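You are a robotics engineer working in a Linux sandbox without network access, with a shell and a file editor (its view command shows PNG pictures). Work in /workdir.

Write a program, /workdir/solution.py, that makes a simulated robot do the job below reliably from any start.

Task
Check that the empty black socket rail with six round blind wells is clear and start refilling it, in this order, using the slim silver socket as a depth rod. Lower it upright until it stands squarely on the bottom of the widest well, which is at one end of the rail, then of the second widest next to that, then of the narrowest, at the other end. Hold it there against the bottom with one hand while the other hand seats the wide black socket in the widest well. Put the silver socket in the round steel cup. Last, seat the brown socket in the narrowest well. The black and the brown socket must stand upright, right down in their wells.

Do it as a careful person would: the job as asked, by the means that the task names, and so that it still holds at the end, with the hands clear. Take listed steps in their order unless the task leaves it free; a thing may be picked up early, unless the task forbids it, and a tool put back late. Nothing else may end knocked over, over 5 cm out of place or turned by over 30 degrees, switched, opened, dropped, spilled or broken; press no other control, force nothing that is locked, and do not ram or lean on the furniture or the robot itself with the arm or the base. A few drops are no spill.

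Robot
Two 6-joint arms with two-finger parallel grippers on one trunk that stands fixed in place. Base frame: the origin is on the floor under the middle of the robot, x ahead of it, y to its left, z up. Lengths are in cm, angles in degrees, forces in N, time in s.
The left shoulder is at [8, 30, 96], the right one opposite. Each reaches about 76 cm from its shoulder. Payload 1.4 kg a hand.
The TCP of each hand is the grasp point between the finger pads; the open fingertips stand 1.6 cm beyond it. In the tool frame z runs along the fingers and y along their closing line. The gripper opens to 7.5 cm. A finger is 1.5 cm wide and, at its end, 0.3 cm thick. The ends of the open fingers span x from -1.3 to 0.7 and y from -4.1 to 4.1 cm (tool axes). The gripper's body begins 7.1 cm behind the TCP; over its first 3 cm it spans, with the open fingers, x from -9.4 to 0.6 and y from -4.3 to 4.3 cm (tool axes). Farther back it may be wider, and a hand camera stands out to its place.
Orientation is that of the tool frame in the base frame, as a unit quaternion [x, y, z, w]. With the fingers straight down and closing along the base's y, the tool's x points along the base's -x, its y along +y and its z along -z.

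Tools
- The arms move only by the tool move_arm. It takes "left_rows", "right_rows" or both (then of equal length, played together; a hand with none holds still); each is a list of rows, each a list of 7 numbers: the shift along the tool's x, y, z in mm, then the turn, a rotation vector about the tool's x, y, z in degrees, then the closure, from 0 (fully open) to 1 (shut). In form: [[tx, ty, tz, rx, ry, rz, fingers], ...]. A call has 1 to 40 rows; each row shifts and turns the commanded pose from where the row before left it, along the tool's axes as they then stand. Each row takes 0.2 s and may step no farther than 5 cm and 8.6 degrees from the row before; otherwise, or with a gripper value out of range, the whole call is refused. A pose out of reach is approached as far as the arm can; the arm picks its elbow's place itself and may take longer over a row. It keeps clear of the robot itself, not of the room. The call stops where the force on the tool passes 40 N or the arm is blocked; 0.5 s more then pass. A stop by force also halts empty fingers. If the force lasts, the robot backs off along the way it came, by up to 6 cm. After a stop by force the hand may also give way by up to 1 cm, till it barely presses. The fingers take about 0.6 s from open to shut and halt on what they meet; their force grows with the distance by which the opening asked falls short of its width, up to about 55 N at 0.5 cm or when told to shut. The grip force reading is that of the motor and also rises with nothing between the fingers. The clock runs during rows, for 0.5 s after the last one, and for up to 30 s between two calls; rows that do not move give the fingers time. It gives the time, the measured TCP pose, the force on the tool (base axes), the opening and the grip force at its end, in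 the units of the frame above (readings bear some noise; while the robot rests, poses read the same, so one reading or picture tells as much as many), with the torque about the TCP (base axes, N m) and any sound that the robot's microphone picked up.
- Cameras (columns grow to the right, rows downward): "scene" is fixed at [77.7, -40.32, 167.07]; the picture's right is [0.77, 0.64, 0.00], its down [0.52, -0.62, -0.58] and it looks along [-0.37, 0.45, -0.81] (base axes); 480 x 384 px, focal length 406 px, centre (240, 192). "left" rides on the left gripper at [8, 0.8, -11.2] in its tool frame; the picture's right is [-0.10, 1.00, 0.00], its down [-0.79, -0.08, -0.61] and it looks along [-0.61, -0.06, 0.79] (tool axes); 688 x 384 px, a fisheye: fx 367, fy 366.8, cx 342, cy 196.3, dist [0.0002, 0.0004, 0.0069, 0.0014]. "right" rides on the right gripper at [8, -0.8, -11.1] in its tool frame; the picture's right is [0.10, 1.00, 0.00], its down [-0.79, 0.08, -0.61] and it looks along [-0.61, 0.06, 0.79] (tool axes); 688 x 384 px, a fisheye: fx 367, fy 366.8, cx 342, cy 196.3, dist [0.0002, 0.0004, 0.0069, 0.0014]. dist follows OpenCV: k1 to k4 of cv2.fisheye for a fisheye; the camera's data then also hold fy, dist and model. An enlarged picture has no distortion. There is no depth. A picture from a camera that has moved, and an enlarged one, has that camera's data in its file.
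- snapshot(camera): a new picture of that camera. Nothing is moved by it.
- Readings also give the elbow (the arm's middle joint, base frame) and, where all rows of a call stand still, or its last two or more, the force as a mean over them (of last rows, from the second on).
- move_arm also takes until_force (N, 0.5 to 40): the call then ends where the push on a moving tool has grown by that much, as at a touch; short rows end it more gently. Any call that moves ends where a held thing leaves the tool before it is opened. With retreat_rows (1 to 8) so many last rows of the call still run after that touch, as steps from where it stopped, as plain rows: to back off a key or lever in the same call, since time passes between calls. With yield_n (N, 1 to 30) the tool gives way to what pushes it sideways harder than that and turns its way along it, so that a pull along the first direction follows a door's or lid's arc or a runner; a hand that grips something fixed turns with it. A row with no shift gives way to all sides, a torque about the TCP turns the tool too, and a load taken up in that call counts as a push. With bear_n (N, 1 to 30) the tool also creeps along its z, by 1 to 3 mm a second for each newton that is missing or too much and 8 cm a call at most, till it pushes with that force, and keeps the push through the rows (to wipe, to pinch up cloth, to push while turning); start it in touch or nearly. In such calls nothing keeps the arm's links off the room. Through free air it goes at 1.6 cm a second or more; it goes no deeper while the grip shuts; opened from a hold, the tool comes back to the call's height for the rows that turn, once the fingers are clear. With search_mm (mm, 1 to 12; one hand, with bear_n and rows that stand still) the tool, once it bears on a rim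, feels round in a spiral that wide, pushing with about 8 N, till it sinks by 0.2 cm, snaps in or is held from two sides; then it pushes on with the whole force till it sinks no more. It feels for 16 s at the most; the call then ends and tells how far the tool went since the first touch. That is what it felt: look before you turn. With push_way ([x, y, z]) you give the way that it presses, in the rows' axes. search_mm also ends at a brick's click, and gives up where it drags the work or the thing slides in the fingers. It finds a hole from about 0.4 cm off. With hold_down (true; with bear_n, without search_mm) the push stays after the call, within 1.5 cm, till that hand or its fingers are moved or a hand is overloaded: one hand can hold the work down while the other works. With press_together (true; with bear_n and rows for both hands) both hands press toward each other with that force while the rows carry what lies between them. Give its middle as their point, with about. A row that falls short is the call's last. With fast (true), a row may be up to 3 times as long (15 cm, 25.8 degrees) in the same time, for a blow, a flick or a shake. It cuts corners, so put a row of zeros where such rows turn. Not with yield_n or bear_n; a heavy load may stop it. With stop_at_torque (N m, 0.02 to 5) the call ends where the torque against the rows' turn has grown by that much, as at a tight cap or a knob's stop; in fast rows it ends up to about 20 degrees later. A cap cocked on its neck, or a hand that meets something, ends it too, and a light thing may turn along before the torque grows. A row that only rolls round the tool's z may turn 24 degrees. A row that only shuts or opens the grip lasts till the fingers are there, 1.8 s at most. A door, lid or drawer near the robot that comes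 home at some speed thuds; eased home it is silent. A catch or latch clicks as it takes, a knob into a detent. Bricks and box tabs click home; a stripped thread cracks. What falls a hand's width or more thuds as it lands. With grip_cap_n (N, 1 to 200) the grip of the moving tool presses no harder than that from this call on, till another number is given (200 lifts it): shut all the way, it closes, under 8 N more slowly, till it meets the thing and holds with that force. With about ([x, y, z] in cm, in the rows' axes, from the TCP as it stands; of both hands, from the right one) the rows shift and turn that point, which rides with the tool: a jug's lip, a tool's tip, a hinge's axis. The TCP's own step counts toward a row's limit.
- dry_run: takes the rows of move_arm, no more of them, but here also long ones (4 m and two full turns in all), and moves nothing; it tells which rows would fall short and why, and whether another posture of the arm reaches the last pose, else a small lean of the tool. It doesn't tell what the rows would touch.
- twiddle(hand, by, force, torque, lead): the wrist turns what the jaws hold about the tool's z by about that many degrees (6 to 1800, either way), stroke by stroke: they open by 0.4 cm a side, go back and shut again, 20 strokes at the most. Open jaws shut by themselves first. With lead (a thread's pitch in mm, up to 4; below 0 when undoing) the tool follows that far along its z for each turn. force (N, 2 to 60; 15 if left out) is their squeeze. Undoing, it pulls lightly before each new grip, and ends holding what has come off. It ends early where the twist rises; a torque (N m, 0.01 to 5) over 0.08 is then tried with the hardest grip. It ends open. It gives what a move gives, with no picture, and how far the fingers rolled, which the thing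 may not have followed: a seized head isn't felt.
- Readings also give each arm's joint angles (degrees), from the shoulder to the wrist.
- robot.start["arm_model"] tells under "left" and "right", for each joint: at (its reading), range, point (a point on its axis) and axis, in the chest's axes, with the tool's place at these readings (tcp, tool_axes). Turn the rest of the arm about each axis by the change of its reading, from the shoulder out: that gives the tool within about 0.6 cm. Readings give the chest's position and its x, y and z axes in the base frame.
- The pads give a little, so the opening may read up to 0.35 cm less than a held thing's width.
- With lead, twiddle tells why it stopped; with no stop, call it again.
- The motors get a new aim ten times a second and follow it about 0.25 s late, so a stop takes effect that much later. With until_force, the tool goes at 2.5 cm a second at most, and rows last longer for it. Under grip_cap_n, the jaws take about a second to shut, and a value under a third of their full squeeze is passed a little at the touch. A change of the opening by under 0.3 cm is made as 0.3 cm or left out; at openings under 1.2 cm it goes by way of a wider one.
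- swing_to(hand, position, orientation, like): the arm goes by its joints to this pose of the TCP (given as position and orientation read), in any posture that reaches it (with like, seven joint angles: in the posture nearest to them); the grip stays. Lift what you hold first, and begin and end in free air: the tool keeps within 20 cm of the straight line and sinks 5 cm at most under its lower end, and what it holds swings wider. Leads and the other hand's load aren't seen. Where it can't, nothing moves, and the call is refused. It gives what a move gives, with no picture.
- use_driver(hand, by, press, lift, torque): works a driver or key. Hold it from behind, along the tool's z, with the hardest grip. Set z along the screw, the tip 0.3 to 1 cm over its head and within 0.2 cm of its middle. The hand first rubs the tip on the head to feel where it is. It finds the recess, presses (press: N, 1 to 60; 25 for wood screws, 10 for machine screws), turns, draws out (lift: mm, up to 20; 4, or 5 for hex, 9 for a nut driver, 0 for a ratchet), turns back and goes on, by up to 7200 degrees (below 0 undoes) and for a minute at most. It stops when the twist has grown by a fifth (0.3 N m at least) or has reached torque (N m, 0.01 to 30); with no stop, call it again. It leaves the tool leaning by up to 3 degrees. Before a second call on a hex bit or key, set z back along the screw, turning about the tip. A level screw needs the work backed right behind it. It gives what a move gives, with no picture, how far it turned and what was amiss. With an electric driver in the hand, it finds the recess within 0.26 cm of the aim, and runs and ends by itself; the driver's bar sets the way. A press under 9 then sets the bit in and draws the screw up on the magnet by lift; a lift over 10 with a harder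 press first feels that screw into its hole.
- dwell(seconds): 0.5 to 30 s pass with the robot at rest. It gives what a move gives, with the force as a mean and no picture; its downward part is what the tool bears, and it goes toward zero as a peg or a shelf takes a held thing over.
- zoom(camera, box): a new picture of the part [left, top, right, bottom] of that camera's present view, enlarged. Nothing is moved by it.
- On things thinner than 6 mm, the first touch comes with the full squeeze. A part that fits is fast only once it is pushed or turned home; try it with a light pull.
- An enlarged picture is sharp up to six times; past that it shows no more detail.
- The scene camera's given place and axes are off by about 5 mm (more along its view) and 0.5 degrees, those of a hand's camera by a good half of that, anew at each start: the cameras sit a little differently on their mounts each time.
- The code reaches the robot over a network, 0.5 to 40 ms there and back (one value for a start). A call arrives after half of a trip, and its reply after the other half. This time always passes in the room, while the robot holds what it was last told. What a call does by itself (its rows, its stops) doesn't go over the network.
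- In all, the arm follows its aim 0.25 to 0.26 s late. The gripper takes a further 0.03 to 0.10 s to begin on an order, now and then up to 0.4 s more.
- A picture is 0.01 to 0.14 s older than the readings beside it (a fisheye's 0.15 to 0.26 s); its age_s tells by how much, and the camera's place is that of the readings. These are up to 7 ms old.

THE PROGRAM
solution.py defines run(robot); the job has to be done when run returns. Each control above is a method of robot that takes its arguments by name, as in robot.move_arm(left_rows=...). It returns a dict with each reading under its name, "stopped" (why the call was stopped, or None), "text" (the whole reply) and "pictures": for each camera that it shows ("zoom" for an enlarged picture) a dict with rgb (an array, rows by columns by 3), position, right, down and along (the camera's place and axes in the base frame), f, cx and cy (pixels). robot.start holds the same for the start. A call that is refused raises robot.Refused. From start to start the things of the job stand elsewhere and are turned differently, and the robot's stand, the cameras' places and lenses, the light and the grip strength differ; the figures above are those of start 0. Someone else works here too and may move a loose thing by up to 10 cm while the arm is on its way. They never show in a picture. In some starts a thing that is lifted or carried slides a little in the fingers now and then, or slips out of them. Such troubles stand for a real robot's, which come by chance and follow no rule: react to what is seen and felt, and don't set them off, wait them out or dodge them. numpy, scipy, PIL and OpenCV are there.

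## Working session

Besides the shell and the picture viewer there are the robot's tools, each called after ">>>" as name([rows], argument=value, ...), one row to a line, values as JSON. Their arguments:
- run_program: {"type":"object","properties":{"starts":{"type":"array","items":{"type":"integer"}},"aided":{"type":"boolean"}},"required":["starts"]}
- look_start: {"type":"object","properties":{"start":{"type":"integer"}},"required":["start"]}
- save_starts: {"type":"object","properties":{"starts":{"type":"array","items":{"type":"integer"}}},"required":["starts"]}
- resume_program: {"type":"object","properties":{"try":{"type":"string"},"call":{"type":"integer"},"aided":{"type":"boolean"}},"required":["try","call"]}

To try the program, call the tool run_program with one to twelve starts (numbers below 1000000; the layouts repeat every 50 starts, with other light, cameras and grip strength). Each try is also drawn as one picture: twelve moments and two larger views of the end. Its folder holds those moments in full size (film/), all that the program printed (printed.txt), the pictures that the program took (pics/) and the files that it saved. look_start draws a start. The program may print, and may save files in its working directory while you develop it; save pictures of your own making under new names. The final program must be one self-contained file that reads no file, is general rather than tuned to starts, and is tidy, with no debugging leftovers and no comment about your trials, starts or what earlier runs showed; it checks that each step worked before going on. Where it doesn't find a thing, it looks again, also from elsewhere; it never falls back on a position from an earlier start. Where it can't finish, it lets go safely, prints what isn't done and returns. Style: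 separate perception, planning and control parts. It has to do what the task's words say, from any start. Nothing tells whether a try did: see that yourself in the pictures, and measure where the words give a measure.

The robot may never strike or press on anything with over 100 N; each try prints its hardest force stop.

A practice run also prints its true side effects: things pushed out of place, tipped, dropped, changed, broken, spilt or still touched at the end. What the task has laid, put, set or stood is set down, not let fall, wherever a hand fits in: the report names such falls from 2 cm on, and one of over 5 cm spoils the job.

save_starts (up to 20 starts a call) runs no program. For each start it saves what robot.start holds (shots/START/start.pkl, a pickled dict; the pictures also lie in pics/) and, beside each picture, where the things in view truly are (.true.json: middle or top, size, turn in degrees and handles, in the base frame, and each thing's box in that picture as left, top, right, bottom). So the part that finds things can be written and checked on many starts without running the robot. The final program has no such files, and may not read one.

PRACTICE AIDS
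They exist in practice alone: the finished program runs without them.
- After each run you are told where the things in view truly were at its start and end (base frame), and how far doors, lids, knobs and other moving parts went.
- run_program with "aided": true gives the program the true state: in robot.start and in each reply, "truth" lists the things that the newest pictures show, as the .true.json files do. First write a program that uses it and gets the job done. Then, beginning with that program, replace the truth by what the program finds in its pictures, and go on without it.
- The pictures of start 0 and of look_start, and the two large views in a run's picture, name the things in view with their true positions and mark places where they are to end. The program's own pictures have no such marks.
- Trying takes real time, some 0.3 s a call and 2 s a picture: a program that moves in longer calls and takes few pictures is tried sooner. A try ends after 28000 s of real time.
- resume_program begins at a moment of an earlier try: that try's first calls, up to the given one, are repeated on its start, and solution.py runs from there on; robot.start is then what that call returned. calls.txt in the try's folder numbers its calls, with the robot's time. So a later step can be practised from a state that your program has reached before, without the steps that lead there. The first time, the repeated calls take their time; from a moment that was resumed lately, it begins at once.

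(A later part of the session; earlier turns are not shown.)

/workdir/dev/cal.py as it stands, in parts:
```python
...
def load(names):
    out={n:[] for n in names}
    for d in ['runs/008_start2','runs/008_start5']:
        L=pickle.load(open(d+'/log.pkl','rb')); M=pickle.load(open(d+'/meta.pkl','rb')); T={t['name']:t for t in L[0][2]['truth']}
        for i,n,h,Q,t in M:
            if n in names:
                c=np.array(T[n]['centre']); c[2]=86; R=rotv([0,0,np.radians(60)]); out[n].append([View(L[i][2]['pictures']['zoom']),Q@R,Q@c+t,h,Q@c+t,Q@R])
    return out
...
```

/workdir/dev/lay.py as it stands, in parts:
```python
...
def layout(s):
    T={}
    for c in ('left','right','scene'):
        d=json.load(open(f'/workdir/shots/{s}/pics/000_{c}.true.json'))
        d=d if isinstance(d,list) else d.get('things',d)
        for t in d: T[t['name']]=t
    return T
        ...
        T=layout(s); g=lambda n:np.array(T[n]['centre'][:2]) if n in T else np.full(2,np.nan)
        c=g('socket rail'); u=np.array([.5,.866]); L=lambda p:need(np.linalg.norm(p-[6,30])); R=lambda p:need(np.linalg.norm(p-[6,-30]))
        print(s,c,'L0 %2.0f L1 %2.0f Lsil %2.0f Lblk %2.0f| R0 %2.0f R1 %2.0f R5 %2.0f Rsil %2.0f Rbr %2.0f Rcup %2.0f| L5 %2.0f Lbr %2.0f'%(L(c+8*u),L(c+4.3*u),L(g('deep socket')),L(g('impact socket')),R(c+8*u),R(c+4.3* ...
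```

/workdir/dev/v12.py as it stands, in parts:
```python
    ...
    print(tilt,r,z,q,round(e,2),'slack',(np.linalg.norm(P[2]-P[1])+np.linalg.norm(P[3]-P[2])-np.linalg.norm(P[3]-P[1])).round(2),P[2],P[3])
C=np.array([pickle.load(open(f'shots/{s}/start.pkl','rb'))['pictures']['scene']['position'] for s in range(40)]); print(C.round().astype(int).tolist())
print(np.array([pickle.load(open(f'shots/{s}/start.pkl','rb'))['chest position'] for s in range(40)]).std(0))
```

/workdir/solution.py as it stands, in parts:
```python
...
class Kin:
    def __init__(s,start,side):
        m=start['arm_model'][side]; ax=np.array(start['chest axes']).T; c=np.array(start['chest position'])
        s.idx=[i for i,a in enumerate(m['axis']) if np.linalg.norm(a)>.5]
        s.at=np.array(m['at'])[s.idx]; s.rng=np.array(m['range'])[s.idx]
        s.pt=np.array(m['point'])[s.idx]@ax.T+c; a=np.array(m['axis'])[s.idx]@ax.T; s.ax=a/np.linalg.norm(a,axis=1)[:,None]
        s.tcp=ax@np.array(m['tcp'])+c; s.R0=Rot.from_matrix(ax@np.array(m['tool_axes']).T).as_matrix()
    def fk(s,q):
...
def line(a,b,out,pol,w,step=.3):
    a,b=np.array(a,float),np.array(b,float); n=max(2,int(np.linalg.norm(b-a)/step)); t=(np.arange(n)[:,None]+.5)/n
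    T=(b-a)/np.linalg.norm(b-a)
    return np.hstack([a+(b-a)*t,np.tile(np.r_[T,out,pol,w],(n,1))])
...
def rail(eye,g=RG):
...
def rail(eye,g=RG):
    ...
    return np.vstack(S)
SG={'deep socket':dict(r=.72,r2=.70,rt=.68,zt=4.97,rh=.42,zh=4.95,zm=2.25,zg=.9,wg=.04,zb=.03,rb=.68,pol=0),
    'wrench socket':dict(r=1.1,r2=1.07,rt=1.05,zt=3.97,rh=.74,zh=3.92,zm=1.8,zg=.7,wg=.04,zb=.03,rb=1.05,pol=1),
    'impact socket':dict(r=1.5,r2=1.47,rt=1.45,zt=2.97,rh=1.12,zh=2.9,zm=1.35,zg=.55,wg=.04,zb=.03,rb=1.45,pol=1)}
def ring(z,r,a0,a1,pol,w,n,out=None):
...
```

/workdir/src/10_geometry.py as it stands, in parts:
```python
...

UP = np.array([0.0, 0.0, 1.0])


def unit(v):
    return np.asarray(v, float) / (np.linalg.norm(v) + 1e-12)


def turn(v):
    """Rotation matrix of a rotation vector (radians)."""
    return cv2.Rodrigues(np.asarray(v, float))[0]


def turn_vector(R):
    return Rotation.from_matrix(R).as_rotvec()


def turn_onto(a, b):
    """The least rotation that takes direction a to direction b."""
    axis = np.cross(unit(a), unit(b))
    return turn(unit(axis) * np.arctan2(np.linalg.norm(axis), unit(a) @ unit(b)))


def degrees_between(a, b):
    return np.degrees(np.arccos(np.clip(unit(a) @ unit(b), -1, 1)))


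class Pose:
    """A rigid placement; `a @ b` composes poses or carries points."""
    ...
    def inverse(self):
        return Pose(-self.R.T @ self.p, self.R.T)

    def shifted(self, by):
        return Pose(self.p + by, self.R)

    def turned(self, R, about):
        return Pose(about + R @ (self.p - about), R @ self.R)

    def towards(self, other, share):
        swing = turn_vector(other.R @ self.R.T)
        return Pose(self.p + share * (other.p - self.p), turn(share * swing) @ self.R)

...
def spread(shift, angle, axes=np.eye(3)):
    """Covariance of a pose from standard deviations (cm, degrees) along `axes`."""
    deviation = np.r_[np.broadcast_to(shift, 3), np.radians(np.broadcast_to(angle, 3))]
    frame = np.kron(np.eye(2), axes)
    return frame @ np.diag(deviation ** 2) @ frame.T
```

```bash
cd /workdir && cat > src/00_head.py <<'E'
"""Sound three wells of the socket rail with the silver socket, then seat two sockets.

The arms are soft and their readings are a centimetre or two off, so all fine work is done
by eye. Each thing has a model of its edges, which is fitted to enlarged pictures. The scene
camera finds the things; a hand's camera then tells where that hand, and the socket in it,
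truly are in relation to them. Touch is felt as a hand that stops following its command.

Lengths are in cm, in the base frame unless another is named.
"""
from collections import namedtuple
from itertools import product

import cv2
import numpy as np
from scipy.ndimage import gaussian_filter1d
from scipy.spatial.transform import Rotation

BENCH = 86.0                              # height of the bench top
WORK_AREA = ((28, 88), (-46, 42))         # the part of it that is searched, in x and y


class Mishap(Exception):
    """A step did not work out; it may be tried again."""


E
python3 - <<'E'
s=open('/workdir/src/10_geometry.py').read()
s=s.replace("UP = np.array([0.0, 0.0, 1.0])\n","UP = np.array([0.0, 0.0, 1.0])\nLEVEL = np.array([1.0, 1.0, 0.0])\n")
s=s.replace('''def turn_vector(R):''','''def yaw(degrees):
    return turn(np.radians(degrees) * UP)


def turn_vector(R):''')
s+='''

def circle(radius, height, count=16):
    angle = np.linspace(0, 2 * np.pi, count, endpoint=False)
    return np.c_[radius * np.cos(angle), radius * np.sin(angle), np.full(count, height)]


def grid(*axes):
    return np.array(list(product(*axes)), float)


'''
open('/workdir/src/10_geometry.py','w').write(s)
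E
cat > src/20_shapes.py <<'E'
# ======================================================================
# Perception: what the things look like
# ======================================================================
# A shape's frame lies in the middle of its foot, z up. edges(eye) samples the edges seen
# from `eye`, one row each: place, direction, outward side, sign and weight. Sign 1 means
# that the outward side is the brighter one, 0 that it may be either.

def straight(a, b, outward, count, sign, weight):
    a, b = np.asarray(a, float), np.asarray(b, float)
    share = (np.arange(count)[:, None] + 0.5) / count
    return np.hstack([a + share * (b - a),
                      np.tile(np.r_[unit(b - a), outward, sign, weight], (count, 1))])


def curved(centre, radius, bearing, half_angle, outward, count, sign, weight):
    """Samples of a level arc; `outward` None is away from its centre."""
    angle = bearing + half_angle * (2 * np.arange(count) + 1 - count) / count
    radial = np.c_[np.cos(angle), np.sin(angle), 0 * angle]
    outward = radial if outward is None else np.tile(outward, (count, 1))
    return np.hstack([centre + radius * radial, np.cross(UP, radial), outward,
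                      np.tile([sign, weight], (count, 1))])


def flanks(eye, radius, low, high, count, sign, weight):
    """The two straight outlines of an upright cylinder."""
    bearing = np.arctan2(eye[1], eye[0])
    half = np.arccos(min(1.0, radius / np.hypot(*eye[:2])))
    sides = [np.array([np.cos(a), np.sin(a), 0]) for a in (bearing - half, bearing + half)]
    return np.vstack([straight(radius * s + low * UP, radius * s + high * UP, s, count, sign, weight)
                      for s in sides])


class Socket:
    """A socket: a dark bore in its top, a band round its middle and a groove near its foot."""

    grain = 0.1          # finest detail that a search for it uses
    yaws = (0,)

    def __init__(self, name, radius, height, bore, band, groove, dark, bite):
        self.name, self.radius, self.height = name, radius, height
        self.bore, self.band, self.groove, self.sign = bore, band, groove, int(dark)
        self.bite = bite     # how far the fingers reach down from its top
        self.tops = circle(radius, height)
        self.corners = np.vstack([self.tops, circle(radius, 0)])

    def edges(self, eye):
        near = np.arctan2(eye[1], eye[0])
        far = near + np.pi
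        r, h = self.radius, self.height

        def arc(height, radius, bearing, outward, sign, weight):
            return curved(height * UP, radius, bearing, 1.25, outward, 16, sign, weight)

        rows = [flanks(eye, r, 0.1, h - 0.15, 28, self.sign, 1),
                arc(0.03, r - 0.02, near if eye[2] > 0 else far, -UP, self.sign, 1),
                arc(h - 0.02, r - 0.06, far if eye[2] > h else near, UP, self.sign, 1),
                arc(h - 0.11, r, near, UP, 0, 0.6),
                arc(self.band + 0.07, r, near, UP, 0, 0.5),
                arc(self.band - 0.07, r, near, UP, 0, 0.5),
                arc(self.groove + 0.04, r, near, UP, 1, 0.5),
                arc(self.groove - 0.04, r, near, -UP, 1, 0.5)]
        if eye[2] - h > 0.2 * np.hypot(*eye[:2]):
            rows.append(curved((h - 0.09) * UP, self.bore, near, np.pi, None, 24, 1,
                               0.5 if self.sign else 1.5))
        return np.vstack(rows)


class Rail:
    """The rail; its x runs from the narrowest well to the widest."""

    name = "socket rail"
    grain = 0.25
    yaws = range(0, 360, 6)
    FLOOR, RIM = 0.4, 2.2
    WELLS = ((7.992, 1.707), (4.345, 1.581), (0.896, 1.52),
             (-2.425, 1.459), (-5.547, 1.333), (-8.479, 1.273))     # place along it, radius
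    corners = grid((-10.05, 10.05), (-2.05, 2.05), (0, RIM))
    tops = grid(np.linspace(-10, 10, 21), (-2, 0, 2), (RIM,))

    def bottom(self, well):
        return np.array([self.WELLS[well][0], 0, self.FLOOR])

    def edges(self, eye):
        signs = np.array([(1, 1, 1), (-1, 1, 1), (-1, -1, 1), (1, -1, 1)])
        faces = np.array([(0, 1, 0), (-1, 0, 0), (0, -1, 0), (1, 0, 0)])
        top, foot = signs * (10.05, 2.019, 2.06), signs * (9.937, 1.916, -0.08)
        facing = np.sum(faces * (eye - top), 1) > 0
        rows = [curved(np.array([along, 0, self.RIM]), radius, 0, np.pi, None, 32, 1, 0.7)
                for along, radius in self.WELLS]
        for k, face in enumerate(faces):
            ends, long = [k, (k + 1) % 4], k % 2 == 0
            count = 60 if long else 12
            if facing[k]:
                rows.append(straight(*foot[ends], face - UP, count, 1, 0.6))
                rows.append(straight(*top[ends], face, count, 0, 0.5))
            else:
                rows.append(straight(*top[ends], face + UP, count, 1, 1 if long else 0.2))
            if facing[k] != facing[k - 1]:
                rows.append(straight(top[k] - 1.6 * UP, top[k], face + faces[k - 1], 10, 1, 1.5))
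        return np.vstack(rows)


class Cup:
    name = "steel cup"
    grain = 0.2
    yaws = (0,)
    FLOOR, RIM = 0.25, 5.0
    tops = circle(4.92, RIM, 60)
    corners = np.vstack([circle(5, 0), circle(5, RIM)])

    def edges(self, eye):
        near = np.arctan2(eye[1], eye[0])
        return np.vstack([curved(4.92 * UP, 5.0, near + np.pi, 1.45, None, 50, 1, 1),
                          curved(4.94 * UP, 4.834, near, 1.5, None, 50, 1, 1),
                          curved(0.05 * UP, 5.05, near, 1.1, -UP, 40, 0, 0.5),
                          flanks(eye, 4.96, 0.4, 4.7, 16, 0, 0.7)])


class Fingers:
    """The gripper, in the tool frame; edges() are those of the fully open fingers."""

    grain = 0.1
    OPEN = 7.5
    corners = grid((-3, 0.6), (-4.4, 4.4), (-1.5, 1.6))

    def edges(self, eye):
        rows = []
        for side in (-1, 1):
            inner, flip = np.array([0, side * self.OPEN / 2, 0]), np.array([1, side, 1])
            for a, b, outward, count, weight in (
                    ((0.6, 0.3, 1.35), (0.6, 0.63, -0.5), (0, 1, 0), 20, 1),
                    ((-0.93, 0.03, 1.35), (-3.02, 0.03, -1.5), (0, -1, 0), 20, 1),
                    ((0.6, 0.08, 1.54), (0.6, 0.18, 1.54), (1, 0, 1), 3, 2)):
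                rows.append(straight(inner + flip * a, inner + flip * b, flip * outward, count, 1, weight))
        return np.vstack(rows)

    @staticmethod
    def parts(width):
        """Corners of the convex parts that a hand's camera sees."""
        tip = [(0.6, 0, 1.6), (0.6, 0.27, 1.6), (-0.8, 0, 1.6),
               (0.6, 0, -0.8), (0.6, 0.7, -0.8), (-2.5, 0, -0.8)]
        root = tip[3:] + [(0.6, 0, -7), (0.6, 2.6, -4.5), (0.6, 2.6, -7), (-6.5, 0, -7)]
        fingers = [(np.array(part) + (0, width / 2, 0)) * (1, side, 1)
                   for part in (tip, root) for side in (-1, 1)]
        return fingers + [grid((-9.4, 0.6), (-4.5, 4.5), (-7.1, -10))]


SILVER = Socket("silver socket", 0.76, 5.0, 0.42, 2.47, 0.94, dark=False, bite=1.7)
BLACK = Socket("black socket", 1.53, 3.0, 1.09, 1.47, 0.54, dark=True, bite=1.6)
BROWN = Socket("brown socket", 1.11, 4.0, 0.72, 2.0, 0.81, dark=True, bite=1.8)
RAIL, CUP, FINGERS = Rail(), Cup(), Fingers()
WIDEST, SECOND, NARROWEST = 0, 1, 5


E
cat > src/30_view.py <<'E'
# ======================================================================
# Perception: fitting shapes to pictures
# ======================================================================

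Contour = namedtuple("Contour", "points pixels normals sign weight share")
Belief = namedtuple("Belief", "pose cov pivot")     # cov: of a shift, and a turn about pivot
Match = namedtuple("Match", "pose cov score share merit")

EVIDENCE = 150.0      # as how many independent edge points a whole outline counts
CONVINCING = 0.42     # least score at which a fit is believed


class View:
    """An undistorted picture, the place of its camera and what blocks its sight."""

    def __init__(self, picture, pose):
        self.pose, self.f, self.rgb = pose, picture["f"], picture["rgb"]
        self.centre = np.array([picture["cx"], picture["cy"]]) - 0.5
        self.gray = self.rgb.mean(2, dtype=np.float32)
        self.size = np.array(self.gray.shape[::-1])
        self.blocked_beyond = np.full(self.gray.shape, np.inf, np.float32)
        self.pyramid = {}

    def project(self, points):
        local = self.pose.inverse() @ points
        depth = np.maximum(local[..., 2], 0.1)
        return self.centre + self.f * local[..., :2] / depth[..., None], depth

    def pixels_per_cm(self, point):
        return self.f / self.project(point)[1]

    def sees(self, points):
        pixels, depth = self.project(points)
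        seen = (pixels > 4).all(1) & (pixels < self.size - 5).all(1) & (depth > 1)
        column, row = pixels[seen].round().astype(int).T
        seen[seen] = depth[seen] < self.blocked_beyond[row, column]
        return seen

    def onto_bench(self, pose):
        """The pose slid along the line of sight until it stands on the bench."""
        sight = pose.p - self.pose.p
        return pose.shifted(sight * (BENCH - pose.p[2]) / sight[2])

    def block(self, corners, depth=None):
        """Mark the hull of `corners` as hiding all that lies beyond `depth`."""
        pixels, depths = self.project(corners)
        if depths.min() < 1:
            return
        hull = cv2.convexHull(np.clip(pixels, -9000, 9000).round().astype(np.int32))
        mask = cv2.fillConvexPoly(np.zeros(self.gray.shape, np.uint8), hull, 1)
        cv2.polylines(mask, [hull], True, 1, int(4 + 0.1 * self.f / depths.mean()))
        depth = depths.mean() if depth is None else depth
        self.blocked_beyond[mask > 0] = np.minimum(self.blocked_beyond[mask > 0], depth)

    def contour(self, shape, pose, floor=None):
        """A shape's edge samples in the picture; with `floor`, only those seen above it."""
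        rows = shape.edges(pose.inverse() @ self.pose.p)
        points = pose @ rows[:, :3]
        pixels = self.project(points)[0]
        along, outward = (self.project(points + 0.01 * rows[:, k:k + 3] @ pose.R.T)[0] - pixels
                          for k in (3, 6))
        normals = along[:, ::-1] * [-1, 1] / (np.linalg.norm(along, axis=1)[:, None] + 1e-12)
        normals[np.sum(normals * outward, 1) < 0] *= -1
        keep = np.ones(len(rows), bool) if floor is None else self.sees(points) & (points[:, 2] > floor)
        weight = rows[keep, 10] / rows[:, 10].sum()
        return Contour(points[keep], pixels[keep], normals[keep], rows[keep, 9], weight, weight.sum())

    def slopes(self, step):
        """Edge directions, with and without sign, in a copy `step` times smaller."""
        if step not in self.pyramid:
            small = cv2.resize(np.log(self.gray + 20), None, fx=1 / step, fy=1 / step,
                               interpolation=cv2.INTER_AREA)
            small = cv2.GaussianBlur(small, (0, 0), 0.9)
            x, y = cv2.Sobel(small, -1, 1, 0) / 8, cv2.Sobel(small, -1, 0, 1) / 8
            x, y = np.array([x, y]) / (np.hypot(x, y) + 0.015)
            free = cv2.resize(np.float32(self.blocked_beyond > 0), small.shape[::-1])
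            self.pyramid[step] = np.dstack([x, y, x * x - y * y, 2 * x * y]) * free[..., None]
        return self.pyramid[step]

    def edges_near(self, contour, reach):
        """Offsets along each sample's normal, and strengths, of its four best edges."""
        steps = np.arange(-reach - 4, reach + 5)
        sideways = contour.normals[:, ::-1] * [1, -1]
        across = contour.pixels[:, None] + contour.normals[:, None] * steps[:, None]
        strip = np.mean([cv2.remap(self.gray, np.float32(across + k * sideways[:, None]), None,
                                   cv2.INTER_LINEAR, borderMode=cv2.BORDER_REPLICATE)
                         for k in range(-3, 4)], 0)
        level = gaussian_filter1d(strip, 1.0, axis=1)[:, 4:-4]
        slope = gaussian_filter1d(strip, 1.0, axis=1, order=1)
        slope = np.where(contour.sign[:, None] == 0, abs(slope), slope)
        before, here, after = slope[:, 3:-5], slope[:, 4:-4], slope[:, 5:-3]
        peak = (here > before) & (here >= after) & (here > 0)
        bend = np.minimum(before - 2 * here + after, -1e-6)
        offsets = steps[4:-4] + peak * 0.5 * (before - after) / bend
        contrast = peak * here / (0.7 + 0.012 * level)
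        best = np.argsort(-contrast, axis=1)[:, :4]
        contrast = np.take_along_axis(contrast, best, 1)
        strength = contrast ** 2 / (1 + contrast ** 2) * (0.7 + 0.15 * np.log1p(contrast))
        return np.take_along_axis(offsets, best, 1), strength

    def sensitivity(self, contour, pivot):
        """Pixels along each normal per unit of shift, and of turn about `pivot`."""
        depth = self.project(contour.points)[1]
        radial = np.sum(contour.normals * (contour.pixels - self.centre), 1)
        per_shift = np.c_[self.f * contour.normals, -radial] / depth[:, None] @ self.pose.R.T
        return np.hstack([per_shift, np.cross(contour.points - pivot, per_shift)])


def slide(view, shape, pose, radius):
    """Slide a shape's outline over the picture; returns the best response and pose near by."""
    scale = view.pixels_per_cm(pose.p)
    step = 2 ** max(0, round(2 * np.log2(shape.grain * scale)) / 2)
    field, contour = view.slopes(step), view.contour(shape, pose)
    cells = np.round((contour.pixels + 0.5) / step - 0.5).astype(int)
    first, size, room = cells.min(0), np.ptp(cells, axis=0) + 1, int(radius * scale / step) + 1
    if size.max() > 600:
        return 0.0, pose
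    x, y = contour.normals.T
    plain = 1 - 0.7 * contour.sign
    stencil = np.zeros((size[1], size[0], 4), np.float32)
    np.add.at(stencil, tuple((cells - first).T[::-1]), contour.weight[:, None] * np.c_[
        x * contour.sign, y * contour.sign, (x * x - y * y) * plain, 2 * x * y * plain])
    patch = cv2.warpAffine(field, np.c_[np.eye(2), room - first], tuple(map(int, size + 2 * room)),
                           flags=cv2.INTER_NEAREST)
    _, response, _, spot = cv2.minMaxLoc(cv2.matchTemplate(patch, stencil, cv2.TM_CCORR))
    return response, pose.shifted(view.pose.R[:, :2] @ (np.array(spot) - room) * step / scale)


def refine(view, shape, belief, pose, floor=-np.inf, trials=32):
    """Draw a shape's edges from `pose` onto those of the picture, within what `belief` allows."""
    prior = np.linalg.inv(belief.cov)
    random = np.random.default_rng(0)
    scale = view.pixels_per_cm(pose.p)
    noise = 0.6 + 0.008 * scale
    for reach in (int(4 + 3 * shape.grain * scale), int(4 + 0.1 * scale), int(3 + 0.03 * scale)):
        contour = view.contour(shape, pose, floor)
        if contour.share < 0.12:
            return Match(pose, belief.cov, 0.0, 0.0, -np.inf)
        pivot = pose @ (belief.pose.inverse() @ belief.pivot)
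        strayed = np.r_[pivot - belief.pivot, turn_vector(pose.R @ belief.pose.R.T)]
        offsets, strengths = view.edges_near(contour, reach)
        J = view.sensitivity(contour, pivot)
        scatter = np.linalg.inv((J.T * contour.weight) @ J / (reach / 2.5) ** 2 + prior)
        steps = random.standard_normal((trials, 6)) @ np.linalg.cholesky(scatter).T
        steps[0] = 0
        for width in np.geomspace(max(noise, reach / 4), noise, 7):
            closeness = 1 / (1 + ((offsets - (steps @ J.T)[..., None]) / width) ** 2)
            pick = (strengths * closeness).argmax(2)[..., None]
            trust = np.take_along_axis(strengths * closeness ** 2, pick, 2)[..., 0]
            trust *= EVIDENCE * contour.weight / width ** 2
            aims = np.take_along_axis(offsets[None], pick, 2)[..., 0]
            information = (J.T * trust[:, None]) @ J + prior
            steps = np.linalg.solve(information, ((trust * aims) @ J - prior @ strayed)[..., None])[..., 0]
        misses = offsets - (steps @ J.T)[..., None]
        support = (strengths / (1 + (misses / noise) ** 2)).max(2) @ contour.weight
        merit = support - np.sum((steps + strayed) @ prior * (steps + strayed), 1) / EVIDENCE
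        best = merit.argmax()
        pose = pose.turned(turn(steps[best, 3:]), pivot).shifted(steps[best, :3])
    return Match(pose, np.linalg.inv(information[best]), support[best] / contour.share,
                 contour.share, merit[best])


def locate(view, shape, belief, radius, floor=-np.inf):
    """The best fit of a shape within about `radius` of where it is believed to be."""
    samples = np.random.default_rng(0).standard_normal((16, 6)) @ np.linalg.cholesky(belief.cov).T
    sight = unit(belief.pose.p - view.pose.p)
    starts = []
    for sample in samples:
        guess = belief.pose.turned(turn(sample[3:]), belief.pose.p).shifted(sight * (sample[:3] @ sight))
        starts.append(slide(view, shape, guess, radius))
    starts = [belief.pose] + [pose for _, pose in sorted(starts, key=lambda start: -start[0])[:4]]
    return max((refine(view, shape, belief, pose, floor) for pose in starts), key=lambda m: m.merit)


def find(view, shape, doubt):
    """Search the work area for a shape; `doubt` is the covariance of the camera's own pose."""
    spacing = 8 + 30 * (shape.grain - 0.1)
    spots = grid(*(np.arange(low + spacing / 2, high, spacing) for low, high in WORK_AREA), (BENCH,))
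    pixels = view.project(spots)[0] / view.size
    spots = spots[(abs(pixels - 0.5) < 0.6).all(1)]
    hints = sorted((slide(view, shape, Pose(spot, yaw(angle)), 0.7 * spacing)
                    for spot in spots for angle in shape.yaws), key=lambda hint: -hint[0])
    matches = []
    for _, pose in hints[:8]:
        pose = view.onto_bench(pose)
        loose = doubt + spread((1, 1, 0.1), (0.1, 0.1, 3))
        matches.append(locate(view, shape, Belief(pose, loose, pose.p), 1.0))
    best = max(matches, key=lambda match: match.merit, default=None)
    if best is None or best.score < CONVINCING or best.share < 0.5:
        return None
    place = view.onto_bench(best.pose)
    return Pose(place.p, turn_onto(place.axis, UP) @ place.R)


def clutter(view):
    """Tops of whatever may stand where the picture does not show bare bench."""
    spots = grid(*(np.arange(low - 6, high, 1.0) for low, high in WORK_AREA), (BENCH,))
    spots = spots[view.sees(spots)]
    column, row = view.project(spots)[0].round().astype(int).T
    colour = cv2.blur(view.rgb, (5, 5))[row, column] + 1.0
    warmth, light = np.log(colour[:, 0] / colour[:, 2]), colour.sum(1)
    lit = light > np.median(light)
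    odd = (abs(warmth - np.median(warmth[lit])) > 0.2) | (light < 0.3 * np.median(light[lit]))
    return spots[odd] + 3.5 * UP


E
cat > src/40_camera.py <<'E'
# ======================================================================
# Perception: taking pictures
# ======================================================================

def camera_pose(picture):
    axes = np.column_stack([picture["right"], picture["down"], picture["along"]])
    return Pose(picture["position"], Rotation.from_matrix(axes).as_matrix())


def scene_view(robot, tiles=4):
    """The scene camera's picture of the work area, put together from enlarged parts."""
    whole = robot.start["pictures"]["scene"]
    pose, (height, width) = camera_pose(whole), whole["rgb"].shape[:2]
    spots = grid(*(np.arange(low, high, 2.0) for low, high in WORK_AREA), (BENCH, BENCH + 5))
    size = np.array([width, height]) // tiles
    needed = {tuple(cell) for cell in (View(whole, pose).project(spots)[0] // size).astype(int)}
    rgb = cv2.resize(whole["rgb"], None, fx=tiles, fy=tiles)
    for column, row in sorted(needed & set(product(range(tiles), repeat=2))):
        box = np.r_[size * (column, row), size * (column + 1, row + 1)].tolist()
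        part = robot.zoom(camera="scene", box=box)["pictures"]["zoom"]["rgb"]
        rgb[row * height:(row + 1) * height, column * width:(column + 1) * width] = part
    return View({"rgb": rgb, **{key: tiles * whole[key] for key in ("f", "cx", "cy")}}, pose)


class HandCamera:
    """The fisheye camera on a hand; `mount` is its pose in the tool frame."""

    def __init__(self, robot, side, tool):
        self.robot, self.side = robot, side
        self.lens = robot.start["pictures"][side]
        self.mount = tool.inverse() @ camera_pose(self.lens)
        self.checked = False

    def view(self, tool, points, margin):
        """An enlarged picture that takes in `points` and `margin` cm round them."""
        pose = tool @ self.mount
        local = pose.inverse() @ points
        across = np.linalg.norm(local[:, :2], axis=1)[:, None] + 1e-9
        pixels = self.lens["f"] * local[:, :2] / across * np.arctan2(across, local[:, 2:])
        pixels += (self.lens["cx"], self.lens["cy"])
        room = self.lens["f"] * margin / np.linalg.norm(local, axis=1).min()
        size = np.array(self.lens["rgb"].shape[1::-1])
        low = np.clip(pixels.min(0) - room, (100, 0), size - (160, 60))
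        high = np.clip(pixels.max(0) + room, low + 60, size - (100, 0))
        reply = self.robot.zoom(camera=self.side, box=np.r_[low, high].astype(int).tolist())
        return View(reply["pictures"]["zoom"], pose)

    def check_mount(self):
        """Correct the mount by where the fully open fingers appear."""
        view = self.view(Pose(), FINGERS.corners, 0.6)
        match = locate(view, FINGERS, Belief(Pose(), spread(0.3, 0.3), np.zeros(3)), 0.8)
        if match.score > 0.6:
            self.mount, self.checked = match.pose.inverse() @ self.mount, True


E
cat > src/50_plan.py <<'E'
# ======================================================================
# Planning
# ======================================================================

PINCH = np.array([0.1, 0.0, 1.2])       # where a socket's axis crosses the pads (tool frame)
FINGERTIP = np.array([0.6, 0.0, 1.6])   # the lowest corner of a tilted hand
PLAY = 2.4                              # how much wider than a socket the fingers open

Berth = namedtuple("Berth", "foot lean drop cost")   # a place to bring a socket to


class World:
    """Where the things stand. A socket in a hand has no place."""

    def __init__(self):
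        self.places = {}
        self.seated = {}                  # socket: its well
        self.clutter = np.empty((0, 3))

    def put(self, shape, pose):
        self.places[shape] = pose
        for socket, well in self.seated.items():
            self.places[socket] = Pose(self.bottom(well))

    def bottom(self, well):
        return self.places[RAIL] @ RAIL.bottom(well)

    def tops(self, without):
        return np.vstack([pose @ shape.tops for shape, pose in self.places.items()
                          if shape not in without])


class Reach:
    """How far an arm reaches, worked out from the places of its joints."""

    def __init__(self, start, side):
        model = start["arm_model"][side]
        chest = Pose(start["chest position"], np.transpose(start["chest axes"]))
        base, shoulder, _, elbow, knuckle, _, roll = np.array(model["point"])
        tool = Pose(model["tcp"], np.transpose(model["tool_axes"]))
        wrist = roll + tool.axis * ((model["point"][5] - roll) @ tool.axis)
        self.base = chest @ (base * LEVEL + shoulder * UP)
        self.offset = np.linalg.norm((shoulder - base) * LEVEL)
        self.upper, self.fore, self.link = np.linalg.norm(
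            [elbow - shoulder, knuckle - elbow, wrist - knuckle], axis=1)
        self.wrist = tool.inverse() @ wrist
        self.most_bend = (degrees_between(knuckle - elbow, tool.axis)
                          + model["range"][4][1] - model["at"][4])

    def outward(self, point):
        return unit((point - self.base) * LEVEL)

    def bearing(self, point):
        return np.degrees(np.arctan2(*self.outward(point)[1::-1]))

    def slack(self, pose):
        """About how many cm are to spare at this pose of the tool."""
        wrist = pose @ self.wrist
        plane = np.array([self.outward(wrist), UP])
        along = unit(plane @ pose.axis)
        out, up = plane @ (wrist - self.base) - self.link * along - (self.offset, 0)
        span = np.hypot(out, up)
        cosine = (self.fore ** 2 + span ** 2 - self.upper ** 2) / (2 * self.fore * span)
        bend = np.arctan2(up, out) - np.arccos(np.clip(cosine, -1, 1)) - np.arctan2(*along[::-1])
        return min(self.upper + self.fore - span, (self.most_bend - 5 - np.degrees(bend)) / 4)


def tool_axes(heading, tilt):
    """Fingers tilted from straight down towards `heading`, closing along a level line."""
    return yaw(heading) @ turn([0, -np.radians(tilt), 0]) @ np.diag([-1.0, 1.0, -1.0])


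def standoff(pose, height):
    """The pose raised by `height`; beyond the first few cm it also draws back."""
    return pose.shifted(height * UP + 0.6 * max(0, height - 3.5) * unit(pose.R[:, 0] * LEVEL))


def finger_balls(width):
    """Balls (x, y, z, radius in the tool frame) that fill out the fingers."""
    z = np.linspace(1.0, -6.0, 11)
    radius = np.interp(z, (-6, 1), (2.4, 0.6))
    return np.vstack([np.c_[0.6 - radius, side * (width / 2 + 0.25 * radius), z, radius]
                      for side in (-1, 1)])


BODY_BALLS = np.vstack([grid((-2.4, -6.5), (-2, 2), (-9.8,), (3.2,)),
                        grid((-4.4,), (0,), (-15, -21, -27), (5,)),
                        grid((5, 8.4), (-0.8, 0.8), (-11.8,), (1.9,))])


def clearance(pose, balls, tops):
    """Least gap between the balls and upright columns that end at `tops`."""
    gaps = (pose @ balls[:, :3])[:, None] - tops
    gaps[..., 2] = np.maximum(gaps[..., 2], 0)
    return np.min(np.linalg.norm(gaps, axis=2) - balls[:, 3:], initial=np.inf)


class Planner:
    """Chooses poses for one hand that it can reach and that keep it clear of things."""

    SLANTS = (0, -12, 12, -25, 25, -40, 40)      # headings tried, from straight outward

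    def __init__(self, reach, world):
        self.reach, self.world = reach, world

    def cost(self, pose, width, tops):
        slack = self.reach.slack(pose.shifted(3 * UP))
        if slack < 0.2:
            return np.inf
        balls = np.vstack([finger_balls(width), BODY_BALLS])
        centres = pose @ BODY_BALLS[:, :3]
        gap = min(clearance(pose, balls, tops), np.min(centres[:, 2] - BODY_BALLS[:, 3]) - BENCH - 0.5)
        if gap < 0:
            return np.inf
        unsure = clearance(pose, BODY_BALLS[-4:], self.world.clutter)
        return (0.25 * max(0, 3 - slack) ** 2 + 1.5 * max(0, 1.3 - gap) ** 2
                + 0.4 * np.clip(1 - unsure, 0, 2) ** 2)

    def holding(self, grip, berth, slant):
        """The tool pose that holds a socket, gripped at `grip`, in a berth."""
        R = tool_axes(self.reach.bearing(berth.foot) + slant, 30)
        lean = np.radians(berth.lean)
        axis = np.cos(lean) * UP - np.sin(lean) * self.reach.outward(berth.foot)
        R = turn_onto(R @ grip.axis, axis) @ R
        return Pose(berth.foot - R @ grip.p, R)

    def delivery(self, socket, grip, berths):
        """Cost, berth and slant of the best way to bring a gripped socket to one of `berths`."""
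        tops = self.world.tops(without=(socket, RAIL))
        best = (np.inf, None, 0)
        for berth, slant in product(berths, self.SLANTS):
            cost = berth.cost + 0.01 * abs(slant)
            if cost < best[0]:
                cost += self.cost(self.holding(grip, berth, slant), 2 * socket.radius + 1, tops)
                best = min(best, (cost, berth, slant), key=lambda option: option[0])
        return best

    def grasp(self, socket, errands):
        """Cost and tool pose of the best grasp that also serves each list of berths in `errands`."""
        place, tops = self.world.places[socket], self.world.tops(without=(socket,))
        best = (np.inf, None)
        for tilt in range(15, 61, 3):
            options = []
            for slant in self.SLANTS:
                R = tool_axes(self.reach.bearing(place.p) + slant, tilt)
                height = socket.height - socket.bite + (R @ (PINCH - FINGERTIP))[2]
                pose = Pose(place.p + height * UP - R @ PINCH, R)
                cost = self.cost(pose, 2 * socket.radius + PLAY, tops)
                options.append((cost + 0.01 * abs(slant) + 0.03 * abs(tilt - 24), pose))
            cost, pose = min(options, key=lambda option: option[0])
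            if cost < best[0]:
                cost += sum(self.delivery(socket, pose.inverse() @ place, berths)[0] for berths in errands)
                best = min(best, (cost, pose), key=lambda option: option[0])
        return best

    def in_well(self, well):
        return [Berth(self.world.bottom(well), 0, 0, 0)]

    def in_cup(self):
        """Upright on the cup's floor if that can be reached, else nearer, leaning or higher."""
        middle = self.world.places[CUP].p + CUP.FLOOR * UP
        berths = [Berth(middle - near * self.reach.outward(middle) + drop * UP, lean, drop,
                        0.15 * near + 0.06 * lean + (drop > 0) + drop ** 2)
                  for near, lean, drop in product((0, 1, 2, 2.8), (0, 10, 20, 30), (0, 0.7, 1.4, 2.2, 3))]
        return sorted(berths, key=lambda berth: berth.cost)


E
cat > src/60_arm.py <<'E'
# ======================================================================
# Control: moving an arm
# ======================================================================

class Arm:
    """Steers one arm by its readings, corrected by what its camera has seen."""

    STEP = 0.35        # by how much the command sinks at a time when feeling for a touch

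    def __init__(self, robot, side):
        self.robot, self.side = robot, side
        self.read(robot.start)
        self.axes = self.reading.R       # the commanded orientation, along which rows count
        self.closure = 0.0
        self.tip = PINCH                 # the point that is steered (tool frame)
        self.pressed = 0.0               # how far the command lies below what the hand touches
        self.forget()

    def forget(self):
        self.error, self.cov = Pose(), spread(1.3, 3.0)

    def read(self, reply):
        self.reading = Pose(reply[self.side + "_position"],
                            Rotation.from_quat(reply[self.side + "_orientation"]).as_matrix())
        self.width = reply[self.side + "_grip_width"]

    @property
    def pose(self):
        return self.reading @ self.error

    def correct(self, pose, cov):
        self.error, self.cov = self.reading.inverse() @ pose, cov

    def play(self, rows):
        before = self.reading
        reply = self.robot.move_arm(**{self.side + "_rows": rows})
        self.read(reply)
        distance, angle = before.gap(self.reading)
        drift = spread(min(1.2, 0.04 + 0.04 * distance + 0.02 * angle),
                       min(2.5, 0.15 + 0.07 * distance + 0.05 * angle))
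        self.cov = self.cov + drift
        if reply["stopped"] or Pose(R=self.axes).gap(Pose(R=self.reading.R))[1] > 8:
            self.axes = self.reading.R
        if reply["stopped"]:
            raise Mishap(f"the {self.side} arm stopped: {reply['stopped']}")

    def push(self, shift, swing=np.zeros(3)):
        """Shift the command's tip, and turn the command about it."""
        start = Pose(R=self.axes)
        end = start.turned(turn(swing), start @ self.tip).shifted(shift)
        distance, angle = start.gap(end)
        count = int(min(38, max(distance / 2.5, angle / 5) + 1))
        poses = [start.towards(end, k / count) for k in range(count + 1)]
        steps = [a.inverse() @ b for a, b in zip(poses, poses[1:])] + [Pose()] * 2
        self.axes = end.R
        self.play([np.r_[10 * step.p, np.degrees(turn_vector(step.R)), self.closure].tolist()
                   for step in steps])

    def miss(self, goal):
        """Shift of the tip and turn that are still wanting to reach `goal`."""
        aim = goal @ self.error.inverse()
        return aim @ self.tip - self.reading @ self.tip, turn_vector(aim.R @ self.reading.R.T)

    def settle(self, goal, across=0.4, height=0.5, degrees=2.5, tries=5):
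        """Go to `goal` and keep correcting until the hand is that near; tells whether it is."""
        for attempt in range(tries + 1):
            shift, swing = self.miss(goal)
            distance, askew = np.linalg.norm(shift), np.degrees(np.linalg.norm(swing)) > degrees
            if np.hypot(*shift[:2]) < across and abs(shift[2]) < height and not askew:
                return True
            if attempt > 2 and distance > 2:
                raise Mishap(f"the {self.side} hand can't get where it should")
            if attempt < tries:
                far = distance > 1.2
                rise = 1 if far else 0.7 if abs(shift[2]) > height / 2 else 0
                self.push(shift * (LEVEL * (1 if far else 0.85) + UP * rise),
                          swing * (1 if far or askew else 0.3))
        return False

    def sink(self, goal, press, lowest):
        """Go down the plumb line of `goal` until the hand bears on something or is `lowest` above it.

        It bears once the command has gone `press` cm on without it. Returns its height over `goal`.
        """
        self.pressed = 0.0
        shift, swing = self.miss(goal)
        while self.pressed < press and -shift[2] > lowest:
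            before = shift[2]
            self.push(shift * LEVEL * (0.8 if self.pressed < 0.3 else 0) - self.STEP * UP, 0.4 * swing)
            shift, swing = self.miss(goal)
            lag = self.STEP - (shift[2] - before)
            self.pressed = self.pressed + lag if lag > 0.55 * self.STEP else 0.0
        return -shift[2]

    def ease(self):
        """Take the push off what the hand bears on."""
        if self.pressed:
            self.push(self.pressed * UP)
            self.pressed = 0.0

    def rise(self, height):
        self.ease()
        self.settle(self.pose.shifted(height * UP))

    def open(self, width):
        self.closure = float(np.clip(1 - width / FINGERS.OPEN, 0, 1))
        self.play([[0, 0, 0, 0, 0, 0, self.closure]] * 4)

    def wait(self, seconds):
        self.read(self.robot.dwell(seconds=seconds))


E
cat > src/70_hand.py <<'E'
# ======================================================================
# Control: what one hand can do
# ======================================================================

class Hand:
    """An arm with its camera, and the socket that it holds."""

    CARRY = 7.0        # height over the bench at which a socket's foot is carried

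    def __init__(self, robot, side, world):
        self.side, self.world = side, world
        self.arm = Arm(robot, side)
        self.camera = HandCamera(robot, side, self.arm.reading)
        self.planner = Planner(Reach(robot.start, side), world)
        self.held = self.grip = None     # the socket, and a Belief of it in the tool frame

    # ----- looking -----

    def view(self, points, margin, subject):
        """A picture of `points`, with all that may hide `subject` marked."""
        tool = self.arm.pose
        view = self.camera.view(tool, points, margin)
        for part in FINGERS.parts(self.arm.width):
            view.block(tool @ part, 0)
        if self.held and self.held is not subject:
            view.block(tool @ self.grip.pose @ self.held.corners, 0)
        for shape, place in self.world.places.items():
            if shape is not subject and isinstance(shape, Socket):
                view.block(place @ shape.corners)
        return view

    def sight(self, shape, focus=None):
        """Correct the hand's pose by where a thing appears that stands at a known place."""
        place = self.world.places[shape]
        points = place @ shape.corners
        if focus is not None:
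            points = place @ shape.tops
            points = points[np.linalg.norm(points - focus, axis=1) < 9]
            points = np.vstack([points, points - 2 * UP])
        radius = min(5.0, 0.6 + 3 * np.sqrt(np.trace(self.arm.cov[:3, :3]) / 3))
        belief = Belief(place, self.arm.cov, self.arm.pose.p)
        match = locate(self.view(points, radius, shape), shape, belief, radius)
        if match.score < CONVINCING:
            raise Mishap(f"the {shape.name} is not where it was")
        self.arm.correct(place @ match.pose.inverse() @ self.arm.pose, match.cov)

    def feel_grip(self):
        if abs(self.arm.width - 2 * self.held.radius + 0.1) > 0.35:
            raise Mishap(f"the {self.held.name} is not in the {self.side} hand")

    def check_grip(self, floor=-np.inf):
        """See how the socket sits in the fingers now."""
        self.feel_grip()
        tool, frame = self.arm.pose, np.kron(np.eye(2), self.arm.pose.R)
        expected = tool @ self.grip.pose
        view = self.view(expected @ self.held.corners, 1.2, self.held)
        crept, slid = (locate(view, self.held, Belief(
            expected, frame @ (self.grip.cov + more) @ frame.T, tool @ PINCH), radius, floor)
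            for more, radius in ((spread(0.02, 0.3), 0.3), (spread((0.4, 0.05, 0.4), (1, 9, 1)), 1.5)))
        match = slid if slid.merit > crept.merit + 0.04 else crept
        if match.score > 0.7 * CONVINCING:
            self.grip = Belief(tool.inverse() @ match.pose, frame.T @ match.cov @ frame, PINCH)
            self.arm.tip = self.grip.pose.p

    # ----- moving -----

    def withdraw(self):
        """Go straight up until the fingers, and what they hold, are above all things."""
        wanting = BENCH + self.CARRY - (self.arm.pose @ self.arm.tip)[2]
        if wanting > 0.5:
            self.arm.rise(min(wanting, 3.5))
            self.arm.settle(standoff(self.arm.pose, max(0, wanting - 3.5)).shifted(0 * UP))

    def travel(self, goal):
        self.withdraw()
        self.arm.settle(goal, across=1.0, height=1.0, degrees=5)

    def park(self, swing=0):
        """Fold the arm back, turned `swing` degrees away from the other one."""
        base = self.planner.reach.base
        heading = swing * np.sign(base[1])
        self.travel(Pose(base * LEVEL + yaw(heading) @ (23, 0, BENCH + 17), tool_axes(heading, 25)))

    # ----- handling -----

    def fetch(self, socket, errands):
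        """Take up a standing socket in a way that suits the berths in `errands`."""
        if self.held is socket:
            return
        grasp = self.planner.grasp(socket, errands)[1]
        if grasp is None:
            raise Mishap(f"the {self.side} hand has no way to take the {socket.name}")
        self.arm.cov = self.arm.cov + spread((1, 1, 0.3), 0.5)
        self.travel(standoff(grasp, 9))
        if not self.camera.checked:
            self.arm.open(FINGERS.OPEN)
            self.camera.check_mount()
        self.sight(socket)
        self.arm.open(2 * socket.radius + PLAY)
        for height in (5, 2.6):
            self.arm.settle(standoff(grasp, height), across=0.25)
            self.sight(socket)
        for height in (0.8, 0, 0):
            self.arm.settle(standoff(grasp, height), across=0.1, height=0.2, degrees=1.5)
            self.sight(socket)
        if np.linalg.norm(self.arm.miss(grasp)[0]) > 0.5:
            raise Mishap(f"the {self.side} hand did not get round the {socket.name}")
        self.arm.open(0)
        place = self.world.places.pop(socket)
        self.held = socket
        self.grip = Belief(self.arm.pose.inverse() @ place, spread(0.15, 2.5), PINCH)
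        self.arm.tip = self.grip.pose.p
        self.feel_grip()
        self.arm.rise(2.5)
        self.check_grip()

    def approach(self, berths, landmark, rim):
        """Bring the held socket over the best of `berths`, to just above height `rim`."""
        _, berth, slant = self.planner.delivery(self.held, self.grip.pose, berths)
        if berth is None:
            raise Mishap(f"the {self.side} hand can't bring the {self.held.name} to its place")

        def goal(height):
            """The tool pose with the socket's foot at this height over the bench."""
            pose = self.planner.holding(self.grip.pose, berth, slant)
            return standoff(pose, BENCH + height - berth.foot[2])

        self.arm.cov = self.arm.cov + spread((0.7, 0.7, 0.2), 0.5)
        self.travel(goal(max(self.CARRY, rim + 3)))
        for height in (None, rim + 2.2):
            if height:
                self.arm.settle(goal(height), across=0.25)
            if landmark:
                self.sight(landmark, berth.foot if landmark is RAIL else None)
            self.check_grip()
        return berth, goal

    def lower_into(self, well, press):
        """Lower the held socket into a well until it, or the fingers, bear on the rail."""
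        socket = self.held
        berth, goal = self.approach(self.planner.in_well(well), RAIL, RAIL.RIM)
        room = RAIL.WELLS[well][1] - socket.radius
        outward = self.planner.reach.outward(berth.foot)
        depth = RAIL.RIM - RAIL.FLOOR
        for nudge in (0, 0, 0.15, -0.15, 0.3, -0.3):
            for _ in range(3):
                above = goal(RAIL.RIM + 0.8).shifted(nudge * outward)
                self.arm.settle(above, across=0.35 * room, height=0.3, degrees=1.2, tries=6)
                self.sight(RAIL, berth.foot)
                self.check_grip()
                shift, swing = self.arm.miss(goal(RAIL.RIM + 0.8).shifted(nudge * outward))
                if np.hypot(*shift[:2]) < 0.5 * room and np.degrees(np.linalg.norm(swing)) < 2:
                    break
            bottom = goal(RAIL.FLOOR).shifted(nudge * outward)
            height = self.arm.sink(bottom, 1.2, depth - 0.7)
            if height < depth - 0.7:
                height = self.arm.sink(bottom, press, -1.0)
                self.feel_grip()
                return height
            self.arm.ease()
        raise Mishap(f"the {socket.name} does not go into its well")

    def release(self):
        """Let go of the socket where it stands."""
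        self.arm.ease()
        socket, place = self.held, self.arm.pose @ self.grip.pose
        self.held, self.arm.tip = None, PINCH
        self.arm.open(2 * socket.radius + 1.2)
        return place

    def sound(self, well, press=0.6):
        """Stand the silver socket on the bottom of a well and stay there, pressing lightly."""
        height = self.lower_into(well, press)
        self.arm.wait(1.5)
        if abs(height) > 0.6:
            raise Mishap("the silver socket did not reach the bottom of the well")

    def seat(self, well):
        socket = self.held
        self.lower_into(well, 0.5)
        self.release()
        self.world.seated[socket] = well
        self.world.put(socket, Pose(self.world.bottom(well)))
        self.withdraw()

    def stand(self, spot):
        """Stand the held socket on the bench."""
        socket = self.held
        berth, goal = self.approach([Berth(spot, 0, 0, 0)], None, 0)
        self.arm.sink(goal(0), 0.6, -2.5)
        self.world.put(socket, Pose(self.release().p * LEVEL + BENCH * UP))
        self.arm.rise(3)
        self.withdraw()

    def put_in_cup(self):
        berth, goal = self.approach(self.planner.in_cup(), CUP, CUP.RIM)
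        self.arm.settle(goal(CUP.RIM + 0.5), across=0.2)
        self.sight(CUP)
        self.arm.settle(goal(berth.foot[2] - BENCH + 1.5), across=0.2)
        self.arm.sink(goal(berth.foot[2] - BENCH), 0.6, 0.1 if berth.drop else -1.5)
        self.release()
        self.withdraw()


E
cat > src/80_job.py <<'E'
# ======================================================================
# The job
# ======================================================================

class Job:
    def __init__(self, robot):
        self.robot, self.world = robot, World()
        self.hands = [Hand(robot, side, self.world) for side in ("left", "right")]

    def survey(self, shapes):
        view = scene_view(self.robot)
        self.world.clutter = clutter(view)
        for shape in shapes:
            place = find(view, shape, spread(0.8, 0.6))
            if place is None:
                raise Mishap(f"the {shape.name} is not to be seen")
            self.world.put(shape, place)

    def prepare(self):
        for hand in self.hands:
            hand.arm.rise(11)
            hand.park()
            hand.camera.check_mount()
        self.survey([RAIL, CUP, BLACK, BROWN, SILVER])

    def work(self):
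        self.prepare()
        filler, holder = self.hands
        spot = self.world.places[SILVER].p
        filler.fetch(SILVER, [filler.planner.in_well(well) for well in (WIDEST, SECOND)])
        filler.sound(WIDEST)
        filler.sound(SECOND)
        filler.stand(spot)
        filler.park()
        holder.fetch(SILVER, [holder.planner.in_well(NARROWEST), holder.planner.in_cup()])
        holder.sound(NARROWEST, 1.2)
        filler.fetch(BLACK, [filler.planner.in_well(WIDEST)])
        filler.seat(WIDEST)
        filler.park()
        holder.put_in_cup()
        holder.fetch(BROWN, [holder.planner.in_well(NARROWEST)])
        holder.seat(NARROWEST)
        holder.park()


def run(robot):
    Job(robot).work()
E
cat > dev/trace.py <<'E'


# ---------------- development tracing (not part of the final program) ----------------
import pickle as _pk, traceback as _tb
np.set_printoptions(suppress=True, precision=2, linewidth=200)
_N = {'silver socket': 'deep socket', 'black socket': 'impact socket', 'brown socket': 'wrench socket', 'socket rail': 'socket rail', 'steel cup': 'steel parts cup'}
_S = dict(n=0, truth={}, fits=[], moves=[], out=[], t=0)
def _p(*a): _S['out'].append(' '.join(str(x) for x in a))
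class _Rob:
    def __init__(s, r): s._r = r; s.start = r.start; s.Refused = r.Refused; s._t(r.start)
    def _t(s, o):
        for t in o.get('truth') or []: _S['truth'][t['name']] = t
    def __getattr__(s, name):
        def f(**kw):
            o = getattr(s._r, name)(**kw); _S['n'] += 1; s._t(o); _S['t'] = o.get('time', _S['t'])
            if name != 'zoom': _S['moves'].append((_S['n'], name, kw, {k: v for k, v in o.items() if k not in ('pictures', 'text', 'truth')}))
            if o.get('stopped') or 'thud' in o.get('text', ''): _p('  !!', _S['n'], o.get('stopped'), o['text'][-200:] if 'thud' in o['text'] else '')
            return o
        return f
def _true(shape):
    t = _S['truth'].get(_N[shape.name])
    return (np.array(t['centre']), t['tilt']) if t else (np.full(3, np.nan), -1)
_loc = locate
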